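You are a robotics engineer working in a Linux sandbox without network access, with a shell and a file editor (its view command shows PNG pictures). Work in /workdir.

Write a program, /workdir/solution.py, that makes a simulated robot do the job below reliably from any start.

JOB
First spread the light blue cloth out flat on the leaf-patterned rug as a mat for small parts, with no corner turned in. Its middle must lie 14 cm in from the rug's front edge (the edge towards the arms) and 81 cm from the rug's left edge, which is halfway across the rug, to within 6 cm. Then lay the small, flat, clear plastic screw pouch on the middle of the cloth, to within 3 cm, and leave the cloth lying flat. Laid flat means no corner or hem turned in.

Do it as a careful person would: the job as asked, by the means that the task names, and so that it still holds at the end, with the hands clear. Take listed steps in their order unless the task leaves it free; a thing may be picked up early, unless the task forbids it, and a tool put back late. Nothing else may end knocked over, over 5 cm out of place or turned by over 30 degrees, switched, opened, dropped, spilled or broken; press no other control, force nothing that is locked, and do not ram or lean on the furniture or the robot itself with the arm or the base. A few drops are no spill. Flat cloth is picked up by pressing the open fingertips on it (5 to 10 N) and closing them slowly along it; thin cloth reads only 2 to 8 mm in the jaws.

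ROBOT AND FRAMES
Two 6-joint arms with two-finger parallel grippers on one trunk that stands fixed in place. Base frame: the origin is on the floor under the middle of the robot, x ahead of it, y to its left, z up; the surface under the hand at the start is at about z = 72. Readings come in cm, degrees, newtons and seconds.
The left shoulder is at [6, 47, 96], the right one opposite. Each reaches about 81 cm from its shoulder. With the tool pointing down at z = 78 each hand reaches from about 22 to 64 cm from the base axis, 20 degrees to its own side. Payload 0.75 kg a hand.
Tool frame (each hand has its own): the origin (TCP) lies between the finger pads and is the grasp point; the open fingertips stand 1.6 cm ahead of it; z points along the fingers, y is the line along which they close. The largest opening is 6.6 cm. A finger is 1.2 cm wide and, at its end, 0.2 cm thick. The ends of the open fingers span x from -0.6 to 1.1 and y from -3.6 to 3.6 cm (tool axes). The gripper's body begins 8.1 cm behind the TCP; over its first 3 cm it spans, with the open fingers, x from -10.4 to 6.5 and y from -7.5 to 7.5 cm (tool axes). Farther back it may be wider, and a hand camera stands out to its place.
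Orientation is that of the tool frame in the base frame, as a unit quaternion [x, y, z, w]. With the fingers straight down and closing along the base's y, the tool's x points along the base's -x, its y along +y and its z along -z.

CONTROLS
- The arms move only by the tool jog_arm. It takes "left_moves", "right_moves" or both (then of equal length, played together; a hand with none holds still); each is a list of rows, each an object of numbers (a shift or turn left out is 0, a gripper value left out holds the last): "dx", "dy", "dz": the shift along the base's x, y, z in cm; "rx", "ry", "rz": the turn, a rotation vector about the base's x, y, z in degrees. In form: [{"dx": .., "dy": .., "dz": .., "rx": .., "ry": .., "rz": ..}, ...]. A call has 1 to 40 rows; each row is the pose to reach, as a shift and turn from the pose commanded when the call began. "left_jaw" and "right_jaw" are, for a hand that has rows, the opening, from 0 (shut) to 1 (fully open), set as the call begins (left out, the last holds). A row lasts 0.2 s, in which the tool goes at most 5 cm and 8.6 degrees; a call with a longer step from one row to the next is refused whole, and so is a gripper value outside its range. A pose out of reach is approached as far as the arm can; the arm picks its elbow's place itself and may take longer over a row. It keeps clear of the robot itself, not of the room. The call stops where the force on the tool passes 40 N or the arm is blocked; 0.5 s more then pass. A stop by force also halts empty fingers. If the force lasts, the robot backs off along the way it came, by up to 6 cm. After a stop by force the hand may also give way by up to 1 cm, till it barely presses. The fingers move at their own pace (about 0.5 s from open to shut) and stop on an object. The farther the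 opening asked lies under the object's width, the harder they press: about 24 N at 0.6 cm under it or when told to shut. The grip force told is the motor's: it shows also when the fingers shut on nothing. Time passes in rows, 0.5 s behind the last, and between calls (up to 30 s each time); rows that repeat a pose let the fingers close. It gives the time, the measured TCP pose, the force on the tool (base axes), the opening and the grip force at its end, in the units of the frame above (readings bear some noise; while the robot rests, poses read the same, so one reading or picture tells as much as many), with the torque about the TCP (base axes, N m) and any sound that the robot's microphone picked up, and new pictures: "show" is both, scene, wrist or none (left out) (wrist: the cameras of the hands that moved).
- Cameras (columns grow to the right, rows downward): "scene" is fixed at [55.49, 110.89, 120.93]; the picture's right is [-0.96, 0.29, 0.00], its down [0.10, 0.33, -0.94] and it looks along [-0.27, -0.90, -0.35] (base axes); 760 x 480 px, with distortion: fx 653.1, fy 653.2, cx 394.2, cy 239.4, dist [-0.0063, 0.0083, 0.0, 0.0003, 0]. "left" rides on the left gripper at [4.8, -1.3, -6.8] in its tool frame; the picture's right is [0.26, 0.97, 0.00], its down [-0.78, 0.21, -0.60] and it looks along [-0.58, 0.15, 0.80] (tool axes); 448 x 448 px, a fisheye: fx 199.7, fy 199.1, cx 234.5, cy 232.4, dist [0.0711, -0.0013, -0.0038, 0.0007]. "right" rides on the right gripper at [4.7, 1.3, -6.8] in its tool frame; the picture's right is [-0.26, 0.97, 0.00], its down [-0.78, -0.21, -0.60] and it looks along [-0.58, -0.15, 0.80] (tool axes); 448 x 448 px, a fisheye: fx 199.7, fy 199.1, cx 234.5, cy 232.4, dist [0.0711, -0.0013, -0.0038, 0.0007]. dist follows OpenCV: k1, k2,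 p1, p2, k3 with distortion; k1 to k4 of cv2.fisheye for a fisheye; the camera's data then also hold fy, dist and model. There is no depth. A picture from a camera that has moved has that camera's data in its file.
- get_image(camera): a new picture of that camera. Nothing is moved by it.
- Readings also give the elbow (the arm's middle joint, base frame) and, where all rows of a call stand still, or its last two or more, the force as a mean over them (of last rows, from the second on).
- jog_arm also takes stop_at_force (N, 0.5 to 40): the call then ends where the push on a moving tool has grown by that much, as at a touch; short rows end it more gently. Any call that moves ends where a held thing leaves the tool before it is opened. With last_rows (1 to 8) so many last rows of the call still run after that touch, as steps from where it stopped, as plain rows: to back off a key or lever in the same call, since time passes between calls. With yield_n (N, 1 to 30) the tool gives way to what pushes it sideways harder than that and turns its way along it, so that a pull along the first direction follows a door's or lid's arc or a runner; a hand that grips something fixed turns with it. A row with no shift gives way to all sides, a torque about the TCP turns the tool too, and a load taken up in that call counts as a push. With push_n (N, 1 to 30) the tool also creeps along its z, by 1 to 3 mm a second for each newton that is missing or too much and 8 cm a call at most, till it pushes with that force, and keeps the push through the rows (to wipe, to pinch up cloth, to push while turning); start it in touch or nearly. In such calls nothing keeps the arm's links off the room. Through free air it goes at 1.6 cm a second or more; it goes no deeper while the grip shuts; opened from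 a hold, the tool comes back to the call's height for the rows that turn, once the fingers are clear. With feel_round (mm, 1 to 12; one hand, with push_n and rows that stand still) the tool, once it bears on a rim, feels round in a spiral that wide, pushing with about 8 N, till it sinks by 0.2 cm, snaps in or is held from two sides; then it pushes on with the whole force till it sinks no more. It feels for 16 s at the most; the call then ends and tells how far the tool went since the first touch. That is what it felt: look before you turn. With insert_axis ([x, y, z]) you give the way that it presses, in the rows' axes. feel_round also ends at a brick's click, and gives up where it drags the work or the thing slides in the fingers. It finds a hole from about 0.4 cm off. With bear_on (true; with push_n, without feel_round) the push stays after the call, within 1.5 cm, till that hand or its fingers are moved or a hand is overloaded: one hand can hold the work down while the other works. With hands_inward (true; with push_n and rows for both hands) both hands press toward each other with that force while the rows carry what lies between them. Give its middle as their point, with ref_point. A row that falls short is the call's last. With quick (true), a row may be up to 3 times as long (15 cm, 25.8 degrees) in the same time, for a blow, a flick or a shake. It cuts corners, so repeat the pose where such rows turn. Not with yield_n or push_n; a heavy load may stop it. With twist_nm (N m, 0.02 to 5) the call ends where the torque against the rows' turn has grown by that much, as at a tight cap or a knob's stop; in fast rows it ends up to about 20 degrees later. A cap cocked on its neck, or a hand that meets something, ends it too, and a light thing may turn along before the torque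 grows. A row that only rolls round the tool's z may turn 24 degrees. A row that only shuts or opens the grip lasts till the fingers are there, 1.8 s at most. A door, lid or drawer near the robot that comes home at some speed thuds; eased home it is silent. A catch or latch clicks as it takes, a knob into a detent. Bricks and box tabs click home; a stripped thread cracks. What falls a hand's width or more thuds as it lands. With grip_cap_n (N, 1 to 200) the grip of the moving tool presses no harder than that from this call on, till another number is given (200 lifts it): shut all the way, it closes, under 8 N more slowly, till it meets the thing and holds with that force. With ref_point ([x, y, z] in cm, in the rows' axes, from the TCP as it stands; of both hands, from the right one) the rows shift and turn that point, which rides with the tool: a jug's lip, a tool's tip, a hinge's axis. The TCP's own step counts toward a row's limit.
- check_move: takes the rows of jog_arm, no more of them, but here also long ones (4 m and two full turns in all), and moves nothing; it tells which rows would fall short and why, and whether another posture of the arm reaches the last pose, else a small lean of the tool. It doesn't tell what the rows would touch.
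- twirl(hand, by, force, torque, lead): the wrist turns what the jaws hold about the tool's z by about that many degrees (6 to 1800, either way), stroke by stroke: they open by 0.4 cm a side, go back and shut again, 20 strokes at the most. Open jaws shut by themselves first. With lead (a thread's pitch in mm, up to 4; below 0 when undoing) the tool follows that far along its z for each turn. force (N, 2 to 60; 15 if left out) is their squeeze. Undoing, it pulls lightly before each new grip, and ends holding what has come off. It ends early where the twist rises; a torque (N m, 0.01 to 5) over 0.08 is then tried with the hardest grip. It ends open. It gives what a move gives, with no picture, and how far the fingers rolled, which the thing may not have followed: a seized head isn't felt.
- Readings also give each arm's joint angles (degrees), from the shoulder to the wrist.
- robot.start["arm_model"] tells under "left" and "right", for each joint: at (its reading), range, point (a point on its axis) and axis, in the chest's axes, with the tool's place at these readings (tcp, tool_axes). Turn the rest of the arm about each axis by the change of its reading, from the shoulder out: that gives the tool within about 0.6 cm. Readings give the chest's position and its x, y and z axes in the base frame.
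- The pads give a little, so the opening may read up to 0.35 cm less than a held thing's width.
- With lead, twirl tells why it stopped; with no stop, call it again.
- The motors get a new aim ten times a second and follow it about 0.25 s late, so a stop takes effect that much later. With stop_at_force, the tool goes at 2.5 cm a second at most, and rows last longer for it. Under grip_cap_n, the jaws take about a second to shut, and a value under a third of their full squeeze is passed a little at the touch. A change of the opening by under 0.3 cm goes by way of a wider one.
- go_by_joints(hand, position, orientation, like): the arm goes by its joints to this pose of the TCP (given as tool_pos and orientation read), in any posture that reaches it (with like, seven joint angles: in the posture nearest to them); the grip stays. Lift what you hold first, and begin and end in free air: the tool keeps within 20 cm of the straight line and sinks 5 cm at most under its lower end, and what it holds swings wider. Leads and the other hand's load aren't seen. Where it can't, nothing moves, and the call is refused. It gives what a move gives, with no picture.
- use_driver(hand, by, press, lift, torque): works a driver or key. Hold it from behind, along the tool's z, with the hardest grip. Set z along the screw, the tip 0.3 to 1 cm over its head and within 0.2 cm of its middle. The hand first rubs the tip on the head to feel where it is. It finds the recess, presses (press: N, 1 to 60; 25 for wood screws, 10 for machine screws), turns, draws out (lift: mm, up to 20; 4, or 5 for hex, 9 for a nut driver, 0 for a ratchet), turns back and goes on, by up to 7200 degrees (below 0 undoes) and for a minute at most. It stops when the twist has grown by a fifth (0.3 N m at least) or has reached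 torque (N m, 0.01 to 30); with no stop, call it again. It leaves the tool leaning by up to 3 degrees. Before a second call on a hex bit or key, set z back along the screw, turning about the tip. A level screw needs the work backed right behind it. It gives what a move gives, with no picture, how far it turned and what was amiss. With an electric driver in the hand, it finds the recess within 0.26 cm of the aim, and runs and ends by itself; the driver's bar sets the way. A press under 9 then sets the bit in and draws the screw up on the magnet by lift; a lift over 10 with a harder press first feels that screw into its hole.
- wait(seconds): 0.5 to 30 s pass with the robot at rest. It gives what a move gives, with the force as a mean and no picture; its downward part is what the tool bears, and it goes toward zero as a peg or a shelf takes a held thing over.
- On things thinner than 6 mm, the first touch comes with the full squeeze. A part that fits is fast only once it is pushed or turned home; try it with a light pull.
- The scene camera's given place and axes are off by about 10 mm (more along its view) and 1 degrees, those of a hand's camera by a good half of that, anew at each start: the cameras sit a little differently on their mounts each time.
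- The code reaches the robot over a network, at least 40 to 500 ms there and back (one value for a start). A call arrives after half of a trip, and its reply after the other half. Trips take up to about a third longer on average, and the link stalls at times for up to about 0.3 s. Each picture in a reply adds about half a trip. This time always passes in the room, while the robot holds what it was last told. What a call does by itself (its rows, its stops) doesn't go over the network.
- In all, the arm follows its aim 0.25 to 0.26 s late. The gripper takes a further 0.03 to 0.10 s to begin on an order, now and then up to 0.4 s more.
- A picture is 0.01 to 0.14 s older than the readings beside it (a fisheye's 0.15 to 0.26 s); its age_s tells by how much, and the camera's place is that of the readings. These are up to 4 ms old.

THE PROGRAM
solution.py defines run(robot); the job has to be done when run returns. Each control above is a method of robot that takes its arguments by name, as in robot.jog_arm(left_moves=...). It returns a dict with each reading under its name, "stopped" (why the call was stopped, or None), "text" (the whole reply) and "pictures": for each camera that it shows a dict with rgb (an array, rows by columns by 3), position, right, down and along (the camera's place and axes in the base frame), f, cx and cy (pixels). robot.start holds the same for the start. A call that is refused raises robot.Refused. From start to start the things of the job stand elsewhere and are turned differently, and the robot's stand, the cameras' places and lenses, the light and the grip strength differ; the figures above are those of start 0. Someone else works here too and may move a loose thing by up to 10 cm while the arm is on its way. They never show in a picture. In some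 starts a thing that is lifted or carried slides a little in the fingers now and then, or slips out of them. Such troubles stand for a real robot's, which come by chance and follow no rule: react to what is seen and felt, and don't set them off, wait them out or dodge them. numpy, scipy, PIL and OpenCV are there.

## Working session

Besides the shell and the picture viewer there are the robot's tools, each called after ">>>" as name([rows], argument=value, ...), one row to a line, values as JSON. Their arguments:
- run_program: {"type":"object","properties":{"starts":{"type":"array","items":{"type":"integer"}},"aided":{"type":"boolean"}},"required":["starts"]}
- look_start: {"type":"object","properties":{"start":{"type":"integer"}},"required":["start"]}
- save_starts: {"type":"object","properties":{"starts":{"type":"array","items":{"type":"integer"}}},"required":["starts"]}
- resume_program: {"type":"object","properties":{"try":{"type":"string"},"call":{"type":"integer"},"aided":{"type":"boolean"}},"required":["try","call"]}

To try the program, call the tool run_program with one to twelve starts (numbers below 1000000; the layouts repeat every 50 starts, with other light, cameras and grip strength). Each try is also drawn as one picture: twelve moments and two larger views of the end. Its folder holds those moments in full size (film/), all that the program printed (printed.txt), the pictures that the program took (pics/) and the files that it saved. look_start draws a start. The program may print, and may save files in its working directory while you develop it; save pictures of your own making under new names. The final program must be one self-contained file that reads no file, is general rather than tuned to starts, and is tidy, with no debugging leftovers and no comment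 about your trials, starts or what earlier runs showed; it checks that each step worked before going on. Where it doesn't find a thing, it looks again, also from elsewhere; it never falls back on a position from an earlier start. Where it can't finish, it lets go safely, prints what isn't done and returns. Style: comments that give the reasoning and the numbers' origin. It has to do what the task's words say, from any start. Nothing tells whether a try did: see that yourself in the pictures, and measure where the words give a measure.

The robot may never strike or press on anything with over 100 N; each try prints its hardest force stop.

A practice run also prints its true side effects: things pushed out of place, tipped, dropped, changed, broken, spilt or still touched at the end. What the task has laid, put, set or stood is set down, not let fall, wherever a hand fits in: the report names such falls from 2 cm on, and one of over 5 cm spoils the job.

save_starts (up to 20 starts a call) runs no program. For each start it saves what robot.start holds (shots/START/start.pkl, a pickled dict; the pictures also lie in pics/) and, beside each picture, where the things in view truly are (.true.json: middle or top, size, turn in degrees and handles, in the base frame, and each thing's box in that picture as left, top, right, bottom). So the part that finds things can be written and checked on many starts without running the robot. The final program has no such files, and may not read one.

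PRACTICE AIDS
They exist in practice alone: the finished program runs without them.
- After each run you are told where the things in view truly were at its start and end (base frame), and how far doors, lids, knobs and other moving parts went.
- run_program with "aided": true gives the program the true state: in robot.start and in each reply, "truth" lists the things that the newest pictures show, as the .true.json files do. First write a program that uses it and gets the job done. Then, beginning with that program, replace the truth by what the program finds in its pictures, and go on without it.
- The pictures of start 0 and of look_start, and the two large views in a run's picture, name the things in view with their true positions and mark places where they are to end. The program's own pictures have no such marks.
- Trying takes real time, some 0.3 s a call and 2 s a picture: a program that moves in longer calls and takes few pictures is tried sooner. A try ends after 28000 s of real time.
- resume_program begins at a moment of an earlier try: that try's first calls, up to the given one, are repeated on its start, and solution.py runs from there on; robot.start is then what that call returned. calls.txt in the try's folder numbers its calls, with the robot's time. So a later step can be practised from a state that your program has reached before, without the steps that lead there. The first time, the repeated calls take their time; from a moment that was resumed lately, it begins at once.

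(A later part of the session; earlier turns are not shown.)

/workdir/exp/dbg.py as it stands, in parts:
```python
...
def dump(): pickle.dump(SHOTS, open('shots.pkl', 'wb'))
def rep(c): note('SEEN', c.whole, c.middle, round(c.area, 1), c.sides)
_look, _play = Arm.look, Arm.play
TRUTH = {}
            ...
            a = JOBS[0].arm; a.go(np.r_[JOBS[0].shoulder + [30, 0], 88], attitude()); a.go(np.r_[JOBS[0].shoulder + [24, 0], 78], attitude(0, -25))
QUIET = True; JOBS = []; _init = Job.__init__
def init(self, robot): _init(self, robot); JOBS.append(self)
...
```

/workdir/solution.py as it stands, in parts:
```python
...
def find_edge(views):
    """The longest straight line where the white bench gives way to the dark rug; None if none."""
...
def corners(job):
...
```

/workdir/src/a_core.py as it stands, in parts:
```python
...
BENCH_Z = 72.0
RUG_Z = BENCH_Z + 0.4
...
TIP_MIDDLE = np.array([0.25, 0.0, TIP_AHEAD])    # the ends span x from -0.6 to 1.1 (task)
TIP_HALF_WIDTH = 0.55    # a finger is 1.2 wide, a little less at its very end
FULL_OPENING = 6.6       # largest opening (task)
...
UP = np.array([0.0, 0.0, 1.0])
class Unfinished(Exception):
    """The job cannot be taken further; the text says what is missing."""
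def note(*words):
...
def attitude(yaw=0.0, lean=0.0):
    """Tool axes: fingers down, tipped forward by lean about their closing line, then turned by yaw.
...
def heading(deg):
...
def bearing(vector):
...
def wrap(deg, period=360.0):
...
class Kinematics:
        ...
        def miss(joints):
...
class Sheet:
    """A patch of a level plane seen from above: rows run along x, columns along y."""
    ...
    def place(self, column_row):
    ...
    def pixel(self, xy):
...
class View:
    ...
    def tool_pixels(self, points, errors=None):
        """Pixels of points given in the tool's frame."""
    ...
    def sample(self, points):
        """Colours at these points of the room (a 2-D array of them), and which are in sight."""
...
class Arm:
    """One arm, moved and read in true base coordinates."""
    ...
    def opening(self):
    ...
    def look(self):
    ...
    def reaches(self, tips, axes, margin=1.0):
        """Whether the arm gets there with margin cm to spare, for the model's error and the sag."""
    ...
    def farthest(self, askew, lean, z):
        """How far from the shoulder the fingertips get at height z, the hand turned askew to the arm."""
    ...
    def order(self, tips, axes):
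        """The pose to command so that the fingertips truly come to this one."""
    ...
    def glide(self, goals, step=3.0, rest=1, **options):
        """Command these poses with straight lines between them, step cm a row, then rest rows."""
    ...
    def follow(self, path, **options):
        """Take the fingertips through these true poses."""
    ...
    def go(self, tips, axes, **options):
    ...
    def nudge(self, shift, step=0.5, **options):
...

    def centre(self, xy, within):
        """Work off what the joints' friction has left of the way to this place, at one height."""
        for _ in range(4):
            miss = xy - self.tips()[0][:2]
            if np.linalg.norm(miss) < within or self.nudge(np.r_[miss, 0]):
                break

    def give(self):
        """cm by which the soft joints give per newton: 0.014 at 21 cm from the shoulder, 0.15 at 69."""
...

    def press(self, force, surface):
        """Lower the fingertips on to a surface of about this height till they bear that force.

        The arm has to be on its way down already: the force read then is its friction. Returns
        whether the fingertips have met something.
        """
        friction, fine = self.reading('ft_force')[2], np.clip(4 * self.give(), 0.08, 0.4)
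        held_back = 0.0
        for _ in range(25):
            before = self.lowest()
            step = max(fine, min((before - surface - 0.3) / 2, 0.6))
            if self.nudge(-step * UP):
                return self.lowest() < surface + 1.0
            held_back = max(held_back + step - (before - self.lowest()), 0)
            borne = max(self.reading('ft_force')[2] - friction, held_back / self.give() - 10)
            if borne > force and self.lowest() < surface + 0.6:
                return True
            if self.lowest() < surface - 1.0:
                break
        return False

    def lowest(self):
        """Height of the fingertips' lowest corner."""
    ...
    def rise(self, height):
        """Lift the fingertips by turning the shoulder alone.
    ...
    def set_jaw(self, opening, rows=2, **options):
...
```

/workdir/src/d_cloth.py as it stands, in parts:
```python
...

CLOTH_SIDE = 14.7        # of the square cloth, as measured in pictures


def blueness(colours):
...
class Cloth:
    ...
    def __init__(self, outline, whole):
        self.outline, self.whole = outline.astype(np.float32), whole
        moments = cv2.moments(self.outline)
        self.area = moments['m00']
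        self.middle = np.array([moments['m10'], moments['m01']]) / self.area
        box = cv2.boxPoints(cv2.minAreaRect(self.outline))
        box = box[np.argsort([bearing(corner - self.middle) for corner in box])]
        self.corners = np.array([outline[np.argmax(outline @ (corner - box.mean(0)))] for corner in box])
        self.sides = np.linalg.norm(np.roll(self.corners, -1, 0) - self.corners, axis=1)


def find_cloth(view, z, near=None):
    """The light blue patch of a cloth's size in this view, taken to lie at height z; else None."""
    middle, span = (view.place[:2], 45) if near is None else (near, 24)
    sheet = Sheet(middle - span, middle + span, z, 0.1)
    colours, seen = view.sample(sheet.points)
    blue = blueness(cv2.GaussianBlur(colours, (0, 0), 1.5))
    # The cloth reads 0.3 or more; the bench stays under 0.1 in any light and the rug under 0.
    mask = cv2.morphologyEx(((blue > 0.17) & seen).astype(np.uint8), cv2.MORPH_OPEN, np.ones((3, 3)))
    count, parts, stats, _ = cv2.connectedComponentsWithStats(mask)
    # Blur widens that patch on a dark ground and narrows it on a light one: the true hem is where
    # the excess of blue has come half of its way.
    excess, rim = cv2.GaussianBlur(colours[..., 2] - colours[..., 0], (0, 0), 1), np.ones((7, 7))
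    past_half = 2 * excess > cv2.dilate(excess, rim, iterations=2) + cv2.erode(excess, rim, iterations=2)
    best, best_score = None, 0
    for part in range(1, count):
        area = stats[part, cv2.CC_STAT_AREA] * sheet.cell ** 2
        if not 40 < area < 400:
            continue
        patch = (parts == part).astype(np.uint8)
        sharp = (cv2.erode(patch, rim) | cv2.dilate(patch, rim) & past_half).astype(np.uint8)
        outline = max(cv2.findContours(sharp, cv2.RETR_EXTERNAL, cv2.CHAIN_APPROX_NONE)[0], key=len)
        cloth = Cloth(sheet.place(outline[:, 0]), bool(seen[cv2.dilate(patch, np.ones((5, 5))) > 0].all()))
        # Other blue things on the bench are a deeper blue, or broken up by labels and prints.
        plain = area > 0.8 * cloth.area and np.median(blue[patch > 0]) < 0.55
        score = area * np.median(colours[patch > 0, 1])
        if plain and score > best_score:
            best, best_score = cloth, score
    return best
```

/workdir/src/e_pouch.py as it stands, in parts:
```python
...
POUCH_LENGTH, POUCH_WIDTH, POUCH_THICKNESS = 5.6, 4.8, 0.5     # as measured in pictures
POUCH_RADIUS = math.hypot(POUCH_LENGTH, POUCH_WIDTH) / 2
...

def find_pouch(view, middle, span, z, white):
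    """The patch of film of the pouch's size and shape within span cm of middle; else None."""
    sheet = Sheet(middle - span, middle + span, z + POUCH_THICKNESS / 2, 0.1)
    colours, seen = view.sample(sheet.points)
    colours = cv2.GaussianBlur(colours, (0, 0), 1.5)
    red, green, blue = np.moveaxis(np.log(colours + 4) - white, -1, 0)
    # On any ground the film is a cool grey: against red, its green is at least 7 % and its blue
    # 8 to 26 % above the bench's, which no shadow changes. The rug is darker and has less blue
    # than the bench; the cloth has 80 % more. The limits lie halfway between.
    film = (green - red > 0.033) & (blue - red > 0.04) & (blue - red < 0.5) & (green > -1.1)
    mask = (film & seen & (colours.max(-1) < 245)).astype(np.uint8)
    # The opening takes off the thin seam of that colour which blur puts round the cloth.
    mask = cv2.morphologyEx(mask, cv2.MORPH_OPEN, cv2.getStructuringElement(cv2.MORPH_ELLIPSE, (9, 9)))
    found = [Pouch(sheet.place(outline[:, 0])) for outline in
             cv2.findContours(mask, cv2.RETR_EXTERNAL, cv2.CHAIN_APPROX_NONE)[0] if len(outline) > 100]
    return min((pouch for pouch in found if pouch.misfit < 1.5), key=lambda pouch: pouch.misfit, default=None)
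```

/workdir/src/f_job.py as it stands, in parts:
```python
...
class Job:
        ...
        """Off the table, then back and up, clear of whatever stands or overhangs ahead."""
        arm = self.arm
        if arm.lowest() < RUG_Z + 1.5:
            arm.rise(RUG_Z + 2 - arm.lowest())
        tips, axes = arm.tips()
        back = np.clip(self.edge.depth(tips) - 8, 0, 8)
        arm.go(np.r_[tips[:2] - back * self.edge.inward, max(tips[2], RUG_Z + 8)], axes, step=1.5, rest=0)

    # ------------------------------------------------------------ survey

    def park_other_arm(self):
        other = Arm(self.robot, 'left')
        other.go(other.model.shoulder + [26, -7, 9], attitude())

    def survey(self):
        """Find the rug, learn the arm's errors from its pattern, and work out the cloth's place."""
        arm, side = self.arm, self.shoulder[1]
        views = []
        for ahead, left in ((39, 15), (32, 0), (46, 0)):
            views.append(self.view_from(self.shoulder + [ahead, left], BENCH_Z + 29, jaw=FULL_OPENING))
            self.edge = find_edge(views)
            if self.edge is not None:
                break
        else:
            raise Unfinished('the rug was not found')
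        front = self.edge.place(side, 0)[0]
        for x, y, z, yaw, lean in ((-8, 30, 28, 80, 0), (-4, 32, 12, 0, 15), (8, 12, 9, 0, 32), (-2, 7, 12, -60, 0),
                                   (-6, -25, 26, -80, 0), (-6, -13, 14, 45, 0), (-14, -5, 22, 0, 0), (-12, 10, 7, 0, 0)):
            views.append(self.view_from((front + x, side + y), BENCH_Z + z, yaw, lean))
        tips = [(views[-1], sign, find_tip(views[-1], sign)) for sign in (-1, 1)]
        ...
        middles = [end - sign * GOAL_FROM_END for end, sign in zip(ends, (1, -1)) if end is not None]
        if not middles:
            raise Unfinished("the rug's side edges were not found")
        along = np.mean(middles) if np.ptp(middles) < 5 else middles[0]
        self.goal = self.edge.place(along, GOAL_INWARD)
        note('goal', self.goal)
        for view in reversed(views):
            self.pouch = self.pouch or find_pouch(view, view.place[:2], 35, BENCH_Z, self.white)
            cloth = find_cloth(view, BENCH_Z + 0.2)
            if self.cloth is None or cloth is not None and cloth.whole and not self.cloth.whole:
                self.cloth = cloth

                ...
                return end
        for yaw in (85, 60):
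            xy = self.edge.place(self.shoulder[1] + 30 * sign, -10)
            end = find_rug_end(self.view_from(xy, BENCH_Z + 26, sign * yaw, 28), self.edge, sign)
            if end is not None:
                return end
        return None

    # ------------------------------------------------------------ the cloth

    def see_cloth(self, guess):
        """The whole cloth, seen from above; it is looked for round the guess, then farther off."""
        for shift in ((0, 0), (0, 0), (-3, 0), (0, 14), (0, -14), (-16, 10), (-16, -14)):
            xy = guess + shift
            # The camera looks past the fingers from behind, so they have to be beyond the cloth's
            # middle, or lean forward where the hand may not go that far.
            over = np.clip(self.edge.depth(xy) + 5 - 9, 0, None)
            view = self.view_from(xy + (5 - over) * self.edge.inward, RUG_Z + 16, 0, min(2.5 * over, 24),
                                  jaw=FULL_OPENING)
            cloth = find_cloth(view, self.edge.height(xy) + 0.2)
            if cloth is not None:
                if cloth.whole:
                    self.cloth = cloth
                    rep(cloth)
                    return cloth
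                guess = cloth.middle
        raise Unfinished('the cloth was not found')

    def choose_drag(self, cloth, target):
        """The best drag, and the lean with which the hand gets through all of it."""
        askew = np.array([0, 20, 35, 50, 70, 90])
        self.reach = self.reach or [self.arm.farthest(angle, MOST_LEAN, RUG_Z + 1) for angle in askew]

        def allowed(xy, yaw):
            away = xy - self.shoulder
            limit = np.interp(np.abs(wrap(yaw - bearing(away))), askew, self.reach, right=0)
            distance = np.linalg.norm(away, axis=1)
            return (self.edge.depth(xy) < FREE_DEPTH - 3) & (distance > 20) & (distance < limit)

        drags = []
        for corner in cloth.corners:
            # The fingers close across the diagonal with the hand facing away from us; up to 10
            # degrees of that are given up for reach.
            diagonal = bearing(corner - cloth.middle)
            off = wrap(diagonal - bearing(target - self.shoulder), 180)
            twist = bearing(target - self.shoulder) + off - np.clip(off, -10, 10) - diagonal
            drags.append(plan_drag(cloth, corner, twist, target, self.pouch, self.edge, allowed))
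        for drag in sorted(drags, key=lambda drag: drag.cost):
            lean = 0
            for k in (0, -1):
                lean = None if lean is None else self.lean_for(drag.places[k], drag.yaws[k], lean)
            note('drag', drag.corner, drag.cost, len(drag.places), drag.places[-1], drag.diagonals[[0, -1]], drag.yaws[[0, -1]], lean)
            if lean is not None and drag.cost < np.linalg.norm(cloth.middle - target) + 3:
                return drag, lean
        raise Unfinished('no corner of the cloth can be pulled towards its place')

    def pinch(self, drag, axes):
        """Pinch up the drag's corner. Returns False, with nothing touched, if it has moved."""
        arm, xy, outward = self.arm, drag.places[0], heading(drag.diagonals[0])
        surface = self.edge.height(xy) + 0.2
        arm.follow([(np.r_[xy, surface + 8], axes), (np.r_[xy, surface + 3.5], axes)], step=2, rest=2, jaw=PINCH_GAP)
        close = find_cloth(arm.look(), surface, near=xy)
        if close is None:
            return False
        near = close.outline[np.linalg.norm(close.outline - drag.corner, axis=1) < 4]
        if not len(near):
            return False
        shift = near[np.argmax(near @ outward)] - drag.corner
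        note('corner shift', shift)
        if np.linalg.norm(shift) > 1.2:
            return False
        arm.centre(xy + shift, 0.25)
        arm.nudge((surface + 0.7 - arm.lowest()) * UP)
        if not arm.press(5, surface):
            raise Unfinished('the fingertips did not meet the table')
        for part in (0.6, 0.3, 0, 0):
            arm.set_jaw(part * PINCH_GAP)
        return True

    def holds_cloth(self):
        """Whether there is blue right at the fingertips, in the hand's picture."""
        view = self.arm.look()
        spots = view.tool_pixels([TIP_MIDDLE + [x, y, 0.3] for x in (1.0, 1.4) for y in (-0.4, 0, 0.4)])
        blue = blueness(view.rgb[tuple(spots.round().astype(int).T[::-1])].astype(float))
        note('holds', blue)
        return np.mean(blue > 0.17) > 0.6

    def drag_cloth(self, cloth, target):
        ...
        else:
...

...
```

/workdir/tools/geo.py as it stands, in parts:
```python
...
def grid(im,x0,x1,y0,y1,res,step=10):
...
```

```bash
cd /workdir && grep -h '^cal' runs/01[0134]_*/log.txt | cut -c1-40 | sort | head -30
python3 - <<'E'
s=open('src/a_core.py').read()
s=s.replace('''    def centre(self, xy, within):''','''    def sweep(self, shifts):
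        """Shift the fingertips on the level by each of these, with the push that they have now."""
        tips, axes = self.tips()
        lag = self.aim[0] - self.order(tips, axes)[0]
        return self.glide([(self.order(tips + np.r_[shift, 0], axes)[0] + lag, self.aim[1]) for shift in shifts],
                          step=0.4)

    def centre(self, xy, within):''')
s=s.replace('''    def press(self, force, surface):''','''    def sag(self, xy):
        """How far under its command the hand will hang after a level move to xy.

        While the arm stretches out the shoulder sinks and its friction holds the hand up; else
        that friction, worth some 22 N, has to be overcome by the command.
        """
        now, then = (np.linalg.norm(place - self.model.shoulder[:2]) for place in (self.tips()[0][:2], xy))
        return 0.4 if then > now + 1 else 22 * self.give()

    def press(self, force, surface):''')
open('src/a_core.py','w').write(s)
s=open('src/d_cloth.py').read()
s=s.replace('''        self.sides = np.linalg.norm(np.roll(self.corners, -1, 0) - self.corners, axis=1)
''','''        # A ripple or a flap shortens a side; a turned-in corner also leaves its rectangle's corner bare.
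        self.shortfall = CLOTH_SIDE - np.linalg.norm(np.roll(self.corners, -1, 0) - self.corners, axis=1).min()
        self.bare = np.array([-self.inside(corner) for corner in box])

    def inside(self, xy):
        """How far this place lies inside the outline; below 0 outside it."""
        return cv2.pointPolygonTest(self.outline, tuple(map(float, xy)), True)

    def still_there(self, view, xy, z):
        """Whether, round xy, this view shows blue where the outline says; a 2 cm shift spoils that."""
        sheet = Sheet(xy - 7, xy + 7, z, 0.2)
        colours, seen = view.sample(sheet.points)
        expected = cv2.fillPoly(np.zeros(seen.shape, np.uint8), [sheet.pixel(self.outline).round().astype(np.int32)], 1)
        agree = (blueness(colours) > CLOTH_BLUE) == (expected > 0)
        note('agree', agree[seen].mean())
        return agree[seen].sum() > 0.8 * seen.sum()
''')
s=s.replace('''CLOTH_SIDE = 14.7        # of the square cloth, as measured in pictures
''','''CLOTH_SIDE, CLOTH_THICKNESS = 14.7, 0.2      # as measured in pictures and by touch
CLOTH_BLUE = 0.17        # its blueness is 0.3 or more; the bench's under 0.1, the rug's under 0
''').replace('''    # The cloth reads 0.3 or more; the bench stays under 0.1 in any light and the rug under 0.
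''','').replace("(blue > 0.17)","(blue > CLOTH_BLUE)")
open('src/d_cloth.py','w').write(s)
s=open('src/e_pouch.py').read()
s=s.replace('''def find_pouch(view, middle, span, z, white):
    """The patch of film of the pouch's size and shape within span cm of middle; else None."""''','''def find_pouch(view, middle, span, z, white, misfit=1.5):
    """The patch of film within span cm of middle that has the pouch's shape to misfit cm; else None."""''').replace("pouch.misfit < 1.5","pouch.misfit < misfit")
open('src/e_pouch.py','w').write(s)
s=open('src/f_job.py').read()
survey=s[s.index("    # ------------------------------------------------------------ survey"):s.index("    # ------------------------------------------------------------ the cloth")]
head='''

# ---------------------------------------------------------------- planning a pull on the cloth

TRAIL = 12.0             # pulled by a corner, a square swings into line like a trailer this long
LEAST_SLANT = 32         # degrees between a leading hem and the rug's edge; under 20 it may catch


class Pull:
    """A pull by one corner: the fingers' places, a cm apart, and the diagonal's bearing at each."""

    def __init__(self, corner, places, diagonals, lever, cost):
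        self.corner, self.places, self.diagonals, self.lever, self.cost = corner, places, diagonals, lever, cost

    def middle(self, step):
        """Where the cloth's middle is by then."""
        return self.places[step] - self.lever * heading(self.diagonals[step])


def plan_pull(cloth, corner, inset, target, pouch, edge, allowed):
    """The pull, inset cm inside this corner, that best brings the cloth's middle to the target.

    All pulls made of a curve and then a straight line are played through, and their faults are
    weighed in cm of miss. None goes over 45 degrees off the diagonal, as that would shove a hem
    along itself and crumple it. allowed(places, diagonals) tells where the hand may be.
    """
    skews = np.arange(-42, 43, 6)
    first, second, change = (grid.ravel() for grid in np.meshgrid(skews, skews, np.arange(0, 28, 2)))
    lever = np.linalg.norm(corner - cloth.middle) - inset
    diagonals = [np.full(len(first), bearing(corner - cloth.middle))]
    places = [cloth.middle + lever * heading(diagonals[0])]
    way, effort, snag, brush, costs = 0, 0, 0, 0, []
    for done in range(55):
        way = np.where(done > change, way, diagonals[-1] + np.where(done < change, first, second))
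        skew = np.radians(way - diagonals[-1])
        places.append(places[-1] + heading(way))
        diagonals.append(diagonals[-1] + np.degrees(np.sin(skew) / TRAIL))
        middle = places[-1] - lever * heading(diagonals[-1])
        effort = effort + 0.01 + 0.05 * skew ** 2 + 100 * ~allowed(places[-1], diagonals[-1])
        # A leading hem that meets the rug's edge broadside is rolled under by that step; one that
        # meets it aslant rides up bit by bit, and its far corner with it.
        for side in (-1, 1):
            depth = edge.depth(middle + CLOTH_SIDE / math.sqrt(2) * heading(diagonals[-1] + 90 * side))
            slant = np.abs(wrap(diagonals[-1] + 135 * side - bearing(edge.left), 180))
            climbing = (depth > -3) & (depth < 0) & (heading(diagonals[-1]) @ edge.inward > 0)
            snag = np.maximum(snag, (LEAST_SLANT - slant) * climbing)
        if pouch is not None:
            off = np.abs([((pouch.middle - middle) * heading(diagonals[-1] + side)).sum(-1) for side in (-45, 45)])
            room = np.hypot(*np.maximum(off - CLOTH_SIDE / 2, 0)) - POUCH_RADIUS
            brush = np.maximum(brush, 1.0 - room)
        costs.append(np.linalg.norm(middle - target, axis=1) + effort + 0.2 * snag + 1.5 * brush)
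    steps, best = np.unravel_index(np.argmin(costs), np.shape(costs))
    return Pull(corner, np.array(places)[:steps + 2, best], np.array(diagonals)[:steps + 2, best], lever, np.min(costs))


# ---------------------------------------------------------------- the job

GOAL_INWARD, GOAL_FROM_END = 14.0, 81.0      # the cloth's middle on the rug (task)
CLOTH_WITHIN, POUCH_WITHIN = 4.0, 2.2        # the task's 6 and 3 cm, less what the pictures may be off
AIM_SHORT = 2.0          # of those 6 cm, spent on keeping the leading corner within the arm's reach
HAND_FRONT = np.array([-10.5, 0.0, -8.1])    # the gripper's body at its farthest forward (task)
FREE_DEPTH = 22.0        # the mat's own depth into the rug: beyond it things may stand or overhang
MOST_LEAN = 38           # any more and the hand's camera meets the table
PINCH_INSET = 2.4        # from a corner to the pinch, along the diagonal
PINCH_GAP = 2.2          # leaves each fingertip well inside the hem there
SLIDE_INSET = 1.4        # shut fingertips need less room, and flatten more near the corner's tip
LIFT = 4.5               # takes the leading hems over the rug's edge; twice that folds the cloth
RIPPLE, FOLD = 0.9, 1.7  # cm missing from a side: past a picture's error, and the smallest flap's


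class Job:
    def __init__(self, robot):
        self.robot, self.arm = robot, Arm(robot, 'right')
        self.shoulder = self.arm.model.shoulder[:2]
        self.edge = self.white = self.goal = self.reach = self.cloth = self.pouch = None
        self.holding = False

    # ------------------------------------------------------------ getting about

    def lean_for(self, xy, yaw, least=0):
        """The least lean with which the hand gets there and stays in free room; None if none."""
        tips = np.r_[xy, self.edge.height(xy) + 1]
        for lean in np.linspace(least, MOST_LEAN, 9):
            axes = attitude(yaw, lean)
            front = self.edge.depth(tips + axes @ (HAND_FRONT - TIP_MIDDLE))
            if front < FREE_DEPTH and self.arm.reaches(tips, axes, 0.5):
                return lean
        return None

    def may_go(self, xy, yaw):
        """For many places at once, roughly: whether lean_for will find a lean."""
        askew = [0, 20, 35, 50, 70, 90]
        self.reach = self.reach or [self.arm.farthest(angle, MOST_LEAN, RUG_Z + 1) for angle in askew]
        distance = np.linalg.norm(xy - self.shoulder, axis=-1)
        limit = np.interp(np.abs(wrap(yaw - bearing(xy - self.shoulder))), askew, self.reach, right=0)
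        # At the most lean the gripper's body stands 2.5 cm ahead of the fingertips.
        return (self.edge.depth(xy) < FREE_DEPTH - 2.6) & (distance > 20) & (distance < limit)

    def view_from(self, xy, z, yaw=0, lean=0):
        """A picture with the fingertips there, or as near to it as the arm's reach allows."""
        xy, axes = np.array(xy, float), attitude(yaw, lean)
        for _ in range(15):
            if self.arm.reaches(np.r_[xy, z], axes, margin=2):
                break
            xy -= 2 * heading(bearing(xy - self.shoulder))
        self.arm.go(np.r_[xy, z], axes, rest=2, jaw=FULL_OPENING)
        return self.arm.look()

    def view_over(self, xy, height):
        """A picture of what lies round xy.

        The camera looks past the fingers from behind, so they have to be beyond that place, or
        lean forward where the gripper's body would stand out of the free room.
        """
        over = max(self.edge.depth(xy) + 5 - (FREE_DEPTH + HAND_FRONT[0] - 2.5), 0)
        return self.view_from(xy + (5 - over) * self.edge.inward, RUG_Z + height, 0, min(2.5 * over, 24))

    def surface(self, xy):
        on_cloth = self.cloth is not None and self.cloth.inside(xy) > 0
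        return self.edge.height(xy) + CLOTH_THICKNESS * on_cloth

    def hover(self, xy, axes, jaw):
        """Bring the fingertips 3.5 cm over xy; far into the rug from behind, under any overhang."""
        behind = xy - np.clip(self.edge.depth(xy) - 12, 0, None) * self.edge.inward
        path = [(np.r_[behind, self.surface(xy) + 8], axes), (np.r_[xy, self.surface(xy) + 3.5], axes)]
        return self.arm.follow(path, step=2, rest=2, jaw=jaw)

    def touch(self, xy, force):
        """Set the hovering fingertips down at xy. Returns whether they met the surface there."""
        arm, surface = self.arm, self.surface(xy)
        # The sideways lag changes as the arm begins to sink, so it is worked off on the way down.
        for height in (2.0, 0.7):
            arm.nudge(min(surface + height - arm.lowest(), 0) * UP)
            arm.centre(xy, 0.25 if height > 1 else 0.5)
        return arm.press(force, surface)

    def let_go(self, opening):
        """Set what is held down where the hand is, and open slowly with a light push."""
        arm = self.arm
        arm.press(4, self.surface(arm.tips()[0][:2]))
        for part in np.linspace(arm.opening(), min(opening, FULL_OPENING), 4)[1:]:
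            arm.set_jaw(part)
        self.holding = False

    def back_off(self):
        """Off the table, then back and up, clear of whatever stands or overhangs ahead."""
        arm = self.arm
        if arm.lowest() < RUG_Z + 1.5:
            arm.rise(RUG_Z + 2 - arm.lowest())
        tips, axes = arm.tips()
        xy = tips[:2] - np.clip(self.edge.depth(tips) - 8, 0, 8) * self.edge.inward
        arm.go(np.r_[xy, max(tips[2], RUG_Z + 8)], axes, step=1.5, rest=0)

    def withdraw(self):
        """End with the hand empty and well clear of the table."""
        if self.holding:
            self.let_go(self.arm.opening() + 1.5)
        if self.edge is not None:
            self.back_off()
        self.arm.go(np.r_[self.shoulder + [28, 0], BENCH_Z + 24], attitude())

'''
survey=survey.replace(", jaw=FULL_OPENING","").replace("        self.edge = find_edge(views)\n        self.white","        self.edge = find_edge(views) or self.edge\n        self.white").replace("BENCH_Z + 0.2","BENCH_Z + CLOTH_THICKNESS")
tail='''    # ------------------------------------------------------------ the cloth

    def see_cloth(self, guess):
        """The whole cloth, seen from above; it is looked for round the guess, then farther off."""
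        for shift in ((0, 0), (0, 0), (-3, 0), (0, 14), (0, -14), (-16, 10), (-16, -14)):
            xy = guess + shift
            view = self.view_over(xy, 16)
            self.pouch = find_pouch(view, xy, 30, self.edge.height(xy), self.white) or self.pouch
            cloth = find_cloth(view, self.edge.height(xy) + CLOTH_THICKNESS)
            if cloth is not None and cloth.whole:
                note('SEEN', cloth.middle, round(cloth.area), round(cloth.shortfall, 1), cloth.bare)
                self.cloth = cloth
                return cloth
            if cloth is not None:
                guess = cloth.middle
        raise Unfinished('the cloth was not found')

    def choose_pull(self, corners, target, pinching):
        """The best pull by one of these corners, with the hand's yaws and lean; None if none helps."""
        cloth, outward, choices = self.cloth, bearing(target - self.shoulder), []
        pouch = self.pouch if self.pouch is not None and cloth.inside(self.pouch.middle) < 0 else None
        for corner in corners:
            # Pinching fingers close across the diagonal and turn with it; up to 10 degrees of that
            # are given up for reach. Sliding ones just face away from the shoulder.
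            diagonal = bearing(corner - cloth.middle)
            off = wrap(diagonal - outward, 180)
            twist = outward + off - np.clip(off, -10, 10) - diagonal

            def yaw(diagonals, twist=twist):
                return diagonals + twist if pinching else np.full_like(diagonals, outward)

            pull = plan_pull(cloth, corner, PINCH_INSET if pinching else SLIDE_INSET, target, pouch, self.edge,
                             lambda places, diagonals: self.may_go(places, yaw(diagonals)))
            choices.append((pull, yaw(pull.diagonals)))
        for pull, yaws in sorted(choices, key=lambda choice: choice[0].cost):
            gain = np.linalg.norm(cloth.middle - target) - np.linalg.norm(pull.middle(-1) - target)
            lean = self.lean_for(pull.places[0], yaws[0]) if gain > 1 and pull.cost < 100 else None
            if lean is not None:
                lean = self.lean_for(pull.places[-1], yaws[-1], lean)
            note('pull', pinching, pull.corner, round(pull.cost, 1), len(pull.places), pull.places[-1], pull.diagonals[[0, -1]], yaws[[0, -1]], lean)
            if lean is not None:
                return pull, yaws, lean
        return None

    def pinch(self, pull, axes):
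        """Pinch up the pull's corner. Returns False, with the jaws still open, if it has moved."""
        arm, cloth, xy = self.arm, self.cloth, pull.places[0]
        self.hover(xy, axes, PINCH_GAP)
        close = find_cloth(arm.look(), self.surface(xy), near=xy)
        near = [] if close is None else close.outline[np.linalg.norm(close.outline - pull.corner, axis=1) < 4]
        if not len(near):
            return False
        shift = near[np.argmax(near @ heading(pull.diagonals[0]))] - pull.corner
        note('corner shift', shift)
        if np.linalg.norm(shift) > 1.2 or not self.touch(xy + shift, 5):
            return False
        if not cloth.still_there(arm.look(), xy, self.surface(xy)):
            return False
        for part in (0.6, 0.3, 0, 0):
            arm.set_jaw(part * PINCH_GAP)
        self.holding = True
        return True

    def holds_cloth(self):
        """Whether there is blue right at the raised fingertips; the cloth is too thin to feel."""
        view = self.arm.look()
        spots = view.tool_pixels([TIP_MIDDLE + [x, y, 0.3] for x in (1.0, 1.4) for y in (-0.4, 0, 0.4)])
        blue = blueness(view.rgb[tuple(spots.round().astype(int).T[::-1])].astype(float))
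        note('holds', blue)
        return np.mean(blue > CLOTH_BLUE) > 0.6

    def drag_cloth(self, target):
        """Draw the cloth on to the rug by one raised corner, so that the rest stays spread.

        Returns where its middle should be now, and where the corner was let go (None if untouched).
        """
        arm, choice = self.arm, self.choose_pull(self.cloth.corners, target, pinching=True)
        if choice is None:
            raise Unfinished('no corner of the cloth can be drawn towards its place')
        pull, yaws, lean = choice
        if not self.pinch(pull, attitude(yaws[0], lean)):
            self.back_off()
            return self.cloth.middle, None
        # The corner sinks less than half as fast as it advances, which lays the cloth down taut.
        last, low = len(pull.places) - 1, RUG_Z + CLOTH_THICKNESS + TIP_HALF_WIDTH * math.sin(math.radians(lean))
        path = [(np.r_[xy, low + min(LIFT, 1.2 + 0.8 * k, 0.9 + 0.4 * (last - k))], attitude(yaw, lean))
                for k, (xy, yaw) in enumerate(zip(pull.places, yaws))]
        arm.rise(0.8)
        done = 0
        for mark in [*range(6, last - 3, 7), last]:
            stopped = arm.follow(path[mark:done:-2][::-1], step=0.8)
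            if not self.holds_cloth():
                note('lost the cloth')
                self.holding = False
                break
            done = mark
            if stopped:
                break
        if self.holding:
            # Opening a cm wider than the pinch began spreads its fold again.
            self.let_go(PINCH_GAP + 1)
        self.back_off()
        return pull.middle(done), pull.places[done] if done else None

    def slide(self, places, axes):
        """Press the shut fingertips on the cloth and draw them through these places.

        They grip it better than the rug does, so it follows, and lies taut behind them.
        """
        self.hover(places[0], axes, 0)
        if self.touch(places[0], 3):
            self.arm.sweep(places[:0:-2][::-1] - places[0])
        self.back_off()

    def slide_cloth(self, corners, target):
        """Slide the cloth towards the target. Returns where its middle should be, None if no way."""
        choice = self.choose_pull(corners, target, pinching=False)
        if choice is None:
            return None
        pull, yaws, lean = choice
        self.slide(pull.places, attitude(yaws[0], lean))
        return pull.middle(-1)

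    def pat_corner(self, near):
        """Stroke down the low tent that a pinch leaves in its corner."""
        cloth = self.cloth
        corner = cloth.corners[np.argmin(np.linalg.norm(cloth.corners - near, axis=1))]
        places = corner - np.outer([SLIDE_INSET, SLIDE_INSET - 0.7], heading(bearing(corner - cloth.middle)))
        yaw = bearing(corner - self.shoulder)
        lean = self.lean_for(places[0], yaw)
        note('pat', places[0], lean)
        if lean is not None:
            self.slide(places, attitude(yaw, lean))

    def smooth_cloth(self):
        """Slide the cloth away from its worst corner; returns where its middle should be.

        That draws ripples out, and a flap that lies under it stays put on the rug and unrolls;
        8 cm are twice the depth of the flap that the rug's edge can make.
        """
        cloth = self.cloth
        for worst in np.argsort(-cloth.bare):
            corner = cloth.corners[worst - 2]
            middle = self.slide_cloth([corner], cloth.middle + 8 * heading(bearing(corner - cloth.middle)))
            if middle is not None:
                return middle
        raise Unfinished('the cloth cannot be smoothed')

    def spread_cloth(self):
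        """Look at the cloth and mend what is amiss, till it lies flat in its place."""
        target = self.goal - AIM_SHORT * self.edge.inward
        guess, pinched, smoothed = self.goal if self.cloth is None else self.cloth.middle, None, 0
        for _ in range(14):
            cloth = self.see_cloth(guess)
            guess = cloth.middle
            if self.edge.depth(cloth.middle) < CLOTH_SIDE / 4:      # leading hems have yet to climb the rug
                guess, pinched = self.drag_cloth(target)
            elif cloth.shortfall > (RIPPLE if smoothed < 2 else FOLD):
                if smoothed == 5:
                    raise Unfinished('a corner or hem of the cloth stays turned in')
                guess, smoothed = self.smooth_cloth(), smoothed + 1
            elif np.linalg.norm(cloth.middle - self.goal) > CLOTH_WITHIN + (pinched is not None):
                guess = self.slide_cloth(cloth.corners, target)
                if guess is None:
                    break
            elif pinched is not None:
                self.pat_corner(pinched)
                pinched = None
            else:
                return
        raise Unfinished('the cloth does not lie flat in its place')

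    # ------------------------------------------------------------ the pouch

    def see_pouch(self, guess):
        """The pouch, seen from above; it is looked for at the guess, then all over bench and rug."""
        places = [] if guess is None else [(guess, 14), (guess - 6 * self.edge.inward, 20)]
        places += [(self.edge.place(self.shoulder[1] + left, inward), 22) for left, inward in
                   ((0, -16), (-18, -16), (18, -16), (-18, -4), (0, 6), (18, 6), (36, -14))]
        for xy, height in places:
            pouch = find_pouch(self.view_over(xy, height), xy, 30, self.surface(xy), self.white)
            if pouch is not None:
                note('pouch', vars(pouch))
                self.pouch = pouch
                return pouch
        raise Unfinished('the pouch was not found')

    def pouch_at_fingers(self, z):
        """The pouch if it is near the fingers, which hide some of it, at height z; else None."""
        pouch = find_pouch(self.arm.look(), self.arm.tips()[0][:2], 10, z, self.white, misfit=2.5)
        note('close', pouch and vars(pouch))
        return pouch

    def holds_pouch(self):
        return POUCH_WIDTH - 1.5 < self.arm.opening() < 2 * POUCH_RADIUS - 1

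    def grasp_pouch(self, lean_wanted):
        """Take the pouch across its width. Returns the hand's yaw and lean, None if it has not."""
        arm, pouch = self.arm, self.pouch
        outward, surface = bearing(pouch.middle - self.shoulder), self.surface(pouch.middle)
        # If its width lies along the arm, the hand may not reach that way round and takes its length.
        for yaw in (outward + wrap(pouch.yaw - outward, 180), outward + wrap(pouch.yaw - outward, 90)):
            lean = self.lean_for(pouch.middle, yaw)
            if lean is not None:
                break
        else:
            raise Unfinished('the pouch is out of reach')
        # Leaning now as it will have to over the cloth, the hand keeps the pouch level.
        if lean < lean_wanted and arm.reaches(np.r_[pouch.middle, surface], attitude(yaw, lean_wanted), -3):
            lean = lean_wanted
        self.hover(pouch.middle, attitude(yaw, lean), FULL_OPENING)
        close = self.pouch_at_fingers(surface)
        if close is None or np.linalg.norm(close.middle - pouch.middle) > 1.5 or abs(wrap(close.yaw - pouch.yaw, 90)) > 8:
            return None
        if not self.touch(close.middle, 3):
            return None
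        close = self.pouch_at_fingers(surface)
        if close is None or np.linalg.norm(close.middle - arm.tips()[0][:2]) > 1.5:
            return None
        arm.set_jaw(0, rows=6, grip_cap_n=12)       # ample for its few grams, and gentle on the film
        arm.rise(1.3)
        self.holding = self.holds_pouch()
        return (yaw, lean) if self.holding else None

    def carry_pouch(self, target, held, wanted):
        """Carry the pouch low over the table, turning from one yaw and lean to the other, and lay it.

        Returns where it should lie now, also if it has slipped out on the way.
        """
        arm, start = self.arm, self.arm.tips()[0][:2]
        count = max(2, math.ceil(np.linalg.norm(target - start) / 9))
        for part in np.arange(1, count + 1) / count:
            yaw, lean = np.add(held, min(1, 1.5 * part) * np.subtract(wanted, held))
            xy, dip = start + part * (target - start), POUCH_LENGTH / 2 * math.sin(math.radians(abs(lean - held[1])))
            stopped = arm.go(np.r_[xy, RUG_Z + 1.7 + dip + arm.sag(xy)], attitude(yaw, lean), step=1.2)
            self.holding = self.holds_pouch()
            if stopped or not self.holding:
                break
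        else:
            # It may have slid in the fingers: it is the pouch that has to come to the target.
            close = self.pouch_at_fingers(arm.lowest())
            arm.centre(target if close is None else target - (close.middle - arm.tips()[0][:2]), 0.6)
        if self.holding:
            self.let_go(arm.opening() + 1.2)
        return arm.tips()[0][:2]

    def lay_pouch(self):
        """Lay the pouch on the cloth's middle. Returns whether that took a grasp."""
        guess = None if self.pouch is None else self.pouch.middle
        for tries in range(8):
            pouch, target = self.see_pouch(guess), self.cloth.middle
            if np.linalg.norm(pouch.middle - target) < POUCH_WITHIN:
                return tries > 0
            yaw = bearing(target - self.shoulder)
            lean = self.lean_for(target, yaw)
            if lean is None:
                raise Unfinished("the cloth's middle is out of reach")
            held = self.grasp_pouch(lean)
            guess = pouch.middle if held is None else self.carry_pouch(target, held, (yaw, lean))
            self.back_off()
        raise Unfinished('the pouch does not lie on the middle of the cloth')


def run(robot):
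    job = Job(robot)
    left = 'the cloth is not spread in its place and the pouch not laid on it'
    try:
        job.park_other_arm()
        job.survey()
        # Laying the pouch may disturb the cloth, so both are checked again till neither needs a touch.
        for _ in range(3):
            job.spread_cloth()
            left = 'the pouch may not lie on the middle of a flat cloth'
            if not job.lay_pouch():
                break
        else:
            raise Unfinished('cloth and pouch do not stay in their places')
        print('Done: the cloth lies flat on the rug, with the pouch on its middle.')
    except (Unfinished, robot.Refused) as why:
        print(f'Not done: {left} ({why}).')
    finally:
        job.withdraw()
'''
open('src/f_job.py','w').write(head+survey+tail)
s=open('exp/dbg.py').read()
s=s.replace("def rep(c): note('SEEN', c.whole, c.middle, round(c.area, 1), c.sides)\n","")
s=s.replace("QUIET = True;","""_lg = Job.let_go
def let_go(self, opening): _lg(self, opening); self.arm.look()
Job.let_go = let_go
QUIET = True;""")
open('exp/dbg.py','w').write(s)
E
cat > tools/sum.py <<'E'
import re,sys,glob,numpy as np
for d in sorted(sum([glob.glob(f'runs/{a}*') for a in sys.argv[1:]],[])):
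    L=open(d+'/log.txt').read().split('\n'); C=[];B=[];ev=[];T=0
    for l in L:
        m=re.search(r'TRUE cloth \[(.*?)\] top (\S+) sides \[(.*?)\]',l)
        if m: C.append((np.array(m.group(1).split(','),float),float(m.group(2)),np.array(m.group(3).split(),float)))
        m=re.search(r'TRUE bag \[(.*?)\]',l)
        if m: B.append(np.array(m.group(1).split(','),float))
        m=re.match(r'\s+t=(\d+)',l)
        if m: T=int(m.group(1))
        if l.startswith('pull True'): ev.append('D')
        if l.startswith('pull False'): ev.append('S')
        if l.startswith('pat'): ev.append('p' if 'None' not in l else 'p!')
        if l.startswith('lost'): ev.append('LOST')
        if l.startswith('pouch'): ev.append('o')
        if l.startswith('close None'): ev.append('x')
        if l.startswith('SEEN'): ev.append('('+l.split(']')[1].split()[1]+')')
        if 'grip_cap_n' in l: ev.append('G'+re.search(r' w=(\S+)',l).group(1))
        if 'TEXT' in l: ev.append('TEXT')
        if 'Traceback' in l: ev.append('CRASH')
    cal=[l for l in L if l.startswith('cal')]; cal=' '.join(cal[0].split()[1:3])+' %.2f'%float(cal[0].split()[3]) if cal else ''
    pr=open(d+'/printed.txt').read().strip().split('\n')[0][:110]; pr='Done' if pr.startswith('Done') else pr
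    if C:
        goal=C[0][0][:2]+[26.5,-12.1]; c=C[-1]
        print(d[5:],f't{T} cal {cal} | cloth {np.round(c[0][:2]-goal,1)} top {c[1]} min {c[2].min()} | bag {np.linalg.norm(B[-1][:2]-c[0][:2]):.1f} z{B[-1][2]} |',' '.join(ev),'|',pr)
    else: print(d[5:],f't{T} cal {cal} |',' '.join(ev),'|',pr)
E
cat src/*.py exp/dbg.py > solution.py; python3 -m pyflakes solution.py 2>/dev/null | head; python3 -c "import ast;ast.parse(open('solution.py').read())"
```

```text
cal 2 17 0.1272447268322389 [-0.    0.01
cal 2 18 0.12464117384508847 [ 0.   -0.0
cal 2 19 0.11389136615249035 [-0.    0.1
cal 2 19 0.11391970305405483 [ 0.    0.0
cal 2 20 0.1288960466902695 [ 0.   -0.03
cal 2 21 0.0943684829003935 [ 0.01 -0.03
cal 2 21 0.11662798417708933 [ 0.   -0.1
cal 2 21 0.13262630209029502 [-0.    0.3
cal 2 22 0.11790654659310909 [ 0.    0.0
cal 2 22 0.11907011266141918 [-0.   -0.0
cal 2 22 0.12125683020772726 [ 0.    0.2
cal 2 23 0.1302384676261699 [ 0.    0.02
cal 2 23 0.13324963355123445 [-0.    0.0
cal 2 23 0.17839236621903953 [-0.   -0.2
cal 2 24 0.11427198644818064 [ 0.   -0.1
cal 2 26 0.12716113078174499 [ 0.   -0.1
cal 2 27 0.11712759017510735 [ 0.   -0.1
cal 2 28 0.10057330768046516 [-0.    0.0
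```

>>> run_program(starts=[13,12,1,4,6,7], aided=true)

```text
start 13: the program ran to its end; ended at 220 s after 112 calls; force stops 0; side effects: none; picture: runs/016_start13/film.png
truly, at the start (base frame, cm): microfibre cloth middle [42.2, -18.2, 72.1]; rug front top [66.0, -17.0, 72.4], turned -90.0 degrees; screw bag middle [51.0, -58.4, 72.2], turned -171.0 degrees; alcohol pad middle [44.0, 40.0, 73.4], turned -90.0 degrees; blue brush middle [32.0, 41.3, 72.3], turned -82.0 degrees; plastic spudger middle [36.0, 41.0, 72.2], turned -94.0 degrees
truly, at the end (base frame, cm): microfibre cloth middle [66.0, -31.2, 72.5]; rug front top [66.0, -17.0, 72.4], turned -90.0 degrees; screw bag middle [65.9, -30.9, 72.8], turned -163.0 degrees; blue brush middle [32.0, 41.3, 72.3], turned -82.0 degrees; plastic spudger middle [36.0, 41.0, 72.2], turned -94.0 degrees; alcohol pad middle [44.0, 40.0, 73.4], turned -90.0 degrees; computer mouse middle [70.4, -60.9, 74.1], turned -94.0 degrees
truly, parts that move: laptop lid turns from 0 (shut) to 130 (open) degrees: -0 at the start, -0 to -0 on the way, -0 at the end; near controller right stick turns from -22 (shut) to 22 (open) degrees: -0 at the start, -0 to -0 on the way, -0 at the end; near controller left stick turns from -22 (shut) to 22 (open) degrees: -0 at the start, -0 to -0 on the way, -0 at the end; fan rotor turns from 0 (shut) to 360 (open) degrees: -0 at the start, -0 to -0 on the way, -0 at the end
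Done: the cloth lies flat on the rug, with the pouch on its middle.

start 12: the program ran to its end; ended at 213 s after 121 calls; force stops 0; side effects: none; picture: runs/016_start12/film.png
truly, at the start (base frame, cm): microfibre cloth middle [37.1, -28.2, 72.1]; rug front top [61.0, -27.0, 72.4], turned -90.0 degrees; screw bag middle [40.3, -43.9, 72.2], turned 47.0 degrees; blue brush middle [27.0, 31.3, 72.3], turned -82.0 degrees; alcohol pad middle [39.0, 30.0, 73.4], turned -90.0 degrees; plastic spudger middle [31.0, 31.0, 72.2], turned -94.0 degrees; dropper cap middle [69.3, 8.8, 78.9], turned 0.0 degrees
truly, at the end (base frame, cm): microfibre cloth middle [61.9, -40.6, 72.5]; rug front top [61.0, -27.0, 72.4], turned -90.0 degrees; screw bag middle [61.8, -40.5, 72.8], turned 7.0 degrees; alcohol pad middle [39.0, 30.0, 73.4], turned -90.0 degrees; plastic spudger middle [31.0, 31.0, 72.2], turned -94.0 degrees; blue brush middle [27.0, 31.3, 72.3], turned -82.0 degrees; star pillow middle [56.3, 54.5, 75.5]; computer mouse middle [65.4, -70.9, 74.1], turned -94.0 degrees
truly, parts that move: laptop lid turns from 0 (shut) to 130 (open) degrees: -0 at the start, -0 to -0 on the way, -0 at the end; near controller right stick turns from -22 (shut) to 22 (open) degrees: -0 at the start, -0 to -0 on the way, -0 at the end; near controller left stick turns from -22 (shut) to 22 (open) degrees: -0 at the start, -0 to -0 on the way, -0 at the end; fan rotor turns from 0 (shut) to 360 (open) degrees: -0 at the start, -0 to -0 on the way, -0 at the end
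Done: the cloth lies flat on the rug, with the pouch on its middle.

start 1: the program ran to its end; ended at 198 s after 113 calls; force stops 1, the hardest at 40 N; side effects: none; picture: runs/016_start1/film.png
truly, at the start (base frame, cm): microfibre cloth middle [42.2, -18.2, 72.1]; rug front top [66.0, -17.0, 72.4], turned -90.0 degrees; screw bag middle [29.5, -55.0, 72.2], turned 67.0 degrees; computer mouse middle [70.4, -60.9, 74.1], turned -94.0 degrees
truly, at the end (base frame, cm): microfibre cloth middle [66.1, -29.4, 72.5]; rug front top [66.0, -17.0, 72.4], turned -90.0 degrees; screw bag middle [66.5, -29.5, 72.8], turned 15.0 degrees; blue brush middle [32.0, 41.3, 72.3], turned -82.0 degrees; plastic spudger middle [36.0, 41.0, 72.2], turned -94.0 degrees; alcohol pad middle [44.0, 40.0, 73.4], turned -90.0 degrees; computer mouse middle [70.4, -60.9, 74.1], turned -94.0 degrees
truly, parts that move: laptop lid turns from 0 (shut) to 130 (open) degrees: -0 at the start, -0 to -0 on the way, -0 at the end; near controller right stick turns from -22 (shut) to 22 (open) degrees: -0 at the start, -0 to -0 on the way, -0 at the end; near controller left stick turns from -22 (shut) to 22 (open) degrees: -0 at the start, -0 to -0 on the way, -0 at the end
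Done: the cloth lies flat on the rug, with the pouch on its middle.

start 4: the program ran to its end; ended at 186 s after 109 calls; force stops 0; side effects: none; picture: runs/016_start4/film.png
truly, at the start (base frame, cm): microfibre cloth middle [42.2, -23.2, 72.1]; rug front top [66.0, -22.0, 72.4], turned -90.0 degrees; screw bag middle [46.8, -56.7, 72.2], turned -50.0 degrees; alcohol pad middle [44.0, 35.0, 73.4], turned -90.0 degrees; blue brush middle [32.0, 36.3, 72.3], turned -82.0 degrees; plastic spudger middle [36.0, 36.0, 72.2], turned -94.0 degrees
truly, at the end (base frame, cm): microfibre cloth middle [67.2, -35.2, 72.5]; rug front top [66.0, -22.0, 72.4], turned -90.0 degrees; screw bag middle [67.2, -34.8, 72.8], turned 11.0 degrees; blue brush middle [32.0, 36.3, 72.3], turned -82.0 degrees; plastic spudger middle [36.0, 36.0, 72.2], turned -94.0 degrees; alcohol pad middle [44.0, 35.0, 73.4], turned -90.0 degrees; computer mouse middle [70.4, -65.9, 74.1], turned -94.0 degrees
truly, parts that move: laptop lid turns from 0 (shut) to 130 (open) degrees: -0 at the start, -0 to -0 on the way, -0 at the end; near controller right stick turns from -22 (shut) to 22 (open) degrees: -0 at the start, -0 to -0 on the way, -0 at the end; near controller left stick turns from -22 (shut) to 22 (open) degrees: -0 at the start, -0 to -0 on the way, -0 at the end; fan rotor turns from 0 (shut) to 360 (open) degrees: -0 at the start, -0 to -0 on the way, -0 at the end
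Done: the cloth lies flat on the rug, with the pouch on its middle.

start 6: the program ran to its end; ended at 173 s after 108 calls; force stops 0; side effects: none; picture: runs/016_start6/film.png
truly, at the start (base frame, cm): microfibre cloth middle [37.2, -18.2, 72.1]; rug front top [61.0, -17.0, 72.4], turned -90.0 degrees; screw bag middle [32.6, -36.5, 72.2], turned 167.0 degrees; dropper cap middle [69.3, 18.8, 78.9], turned 0.0 degrees; oil bottle middle [69.3, 18.8, 75.5], turned 0.0 degrees; alcohol pad middle [39.0, 40.0, 73.4], turned -90.0 degrees; memory module middle [84.4, -33.6, 91.6], turned -88.0 degrees; laptop lid middle [84.3, -26.4, 89.9], turned to -0.0 degrees (shut 0.0, open 130.0); plastic spudger middle [31.0, 41.0, 72.2], turned -94.0 degrees
truly, at the end (base frame, cm): microfibre cloth middle [62.3, -31.1, 72.5]; rug front top [61.0, -17.0, 72.4], turned -90.0 degrees; screw bag middle [61.9, -30.8, 72.8], turned -161.0 degrees; alcohol pad middle [39.0, 40.0, 73.4], turned -90.0 degrees; plastic spudger middle [31.0, 41.0, 72.2], turned -94.0 degrees; blue brush middle [27.0, 41.3, 72.3], turned -82.0 degrees; computer mouse middle [65.4, -60.9, 74.1], turned -94.0 degrees; solid state drive middle [37.0, -90.0, 72.7], turned -92.0 degrees
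truly, parts that move: laptop lid turns from 0 (shut) to 130 (open) degrees: -0 at the start, -0 to -0 on the way, -0 at the end; near controller right stick turns from -22 (shut) to 22 (open) degrees: -0 at the start, -0 to -0 on the way, -0 at the end; near controller left stick turns from -22 (shut) to 22 (open) degrees: -0 at the start, -0 to -0 on the way, -0 at the end; fan rotor turns from 0 (shut) to 360 (open) degrees: -0 at the start, -0 to -0 on the way, -0 at the end
Done: the cloth lies flat on the rug, with the pouch on its middle.

start 7: the program ran to its end; ended at 174 s after 104 calls; force stops 0; side effects: none; picture: runs/016_start7/film.png
truly, at the start (base frame, cm): microfibre cloth middle [37.2, -23.2, 72.1]; rug front top [61.0, -22.0, 72.4], turned -90.0 degrees; screw bag middle [44.1, -40.8, 72.2], turned 113.0 degrees; alcohol pad middle [39.0, 35.0, 73.4], turned -90.0 degrees; dropper cap middle [69.3, 13.8, 78.9], turned 0.0 degrees; blue brush middle [27.0, 36.3, 72.3], turned -82.0 degrees; plastic spudger middle [31.0, 36.0, 72.2], turned -94.0 degrees; oil bottle middle [69.3, 13.8, 75.5], turned 0.0 degrees
truly, at the end (base frame, cm): microfibre cloth middle [62.6, -35.5, 72.5]; rug front top [61.0, -22.0, 72.4], turned -90.0 degrees; screw bag middle [62.2, -35.4, 72.8], turned -166.0 degrees; alcohol pad middle [39.0, 35.0, 73.4], turned -90.0 degrees; plastic spudger middle [31.0, 36.0, 72.2], turned -94.0 degrees; blue brush middle [27.0, 36.3, 72.3], turned -82.0 degrees; computer mouse middle [65.4, -65.9, 74.1], turned -94.0 degrees; star pillow middle [56.3, 59.5, 75.5]
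truly, parts that move: laptop lid turns from 0 (shut) to 130 (open) degrees: -0 at the start, -0 to -0 on the way, -0 at the end; near controller right stick turns from -22 (shut) to 22 (open) degrees: -0 at the start, -0 to -0 on the way, -0 at the end; near controller left stick turns from -22 (shut) to 22 (open) degrees: -0 at the start, -0 to -0 on the way, -0 at the end
Done: the cloth lies flat on the rug, with the pouch on its middle.
```

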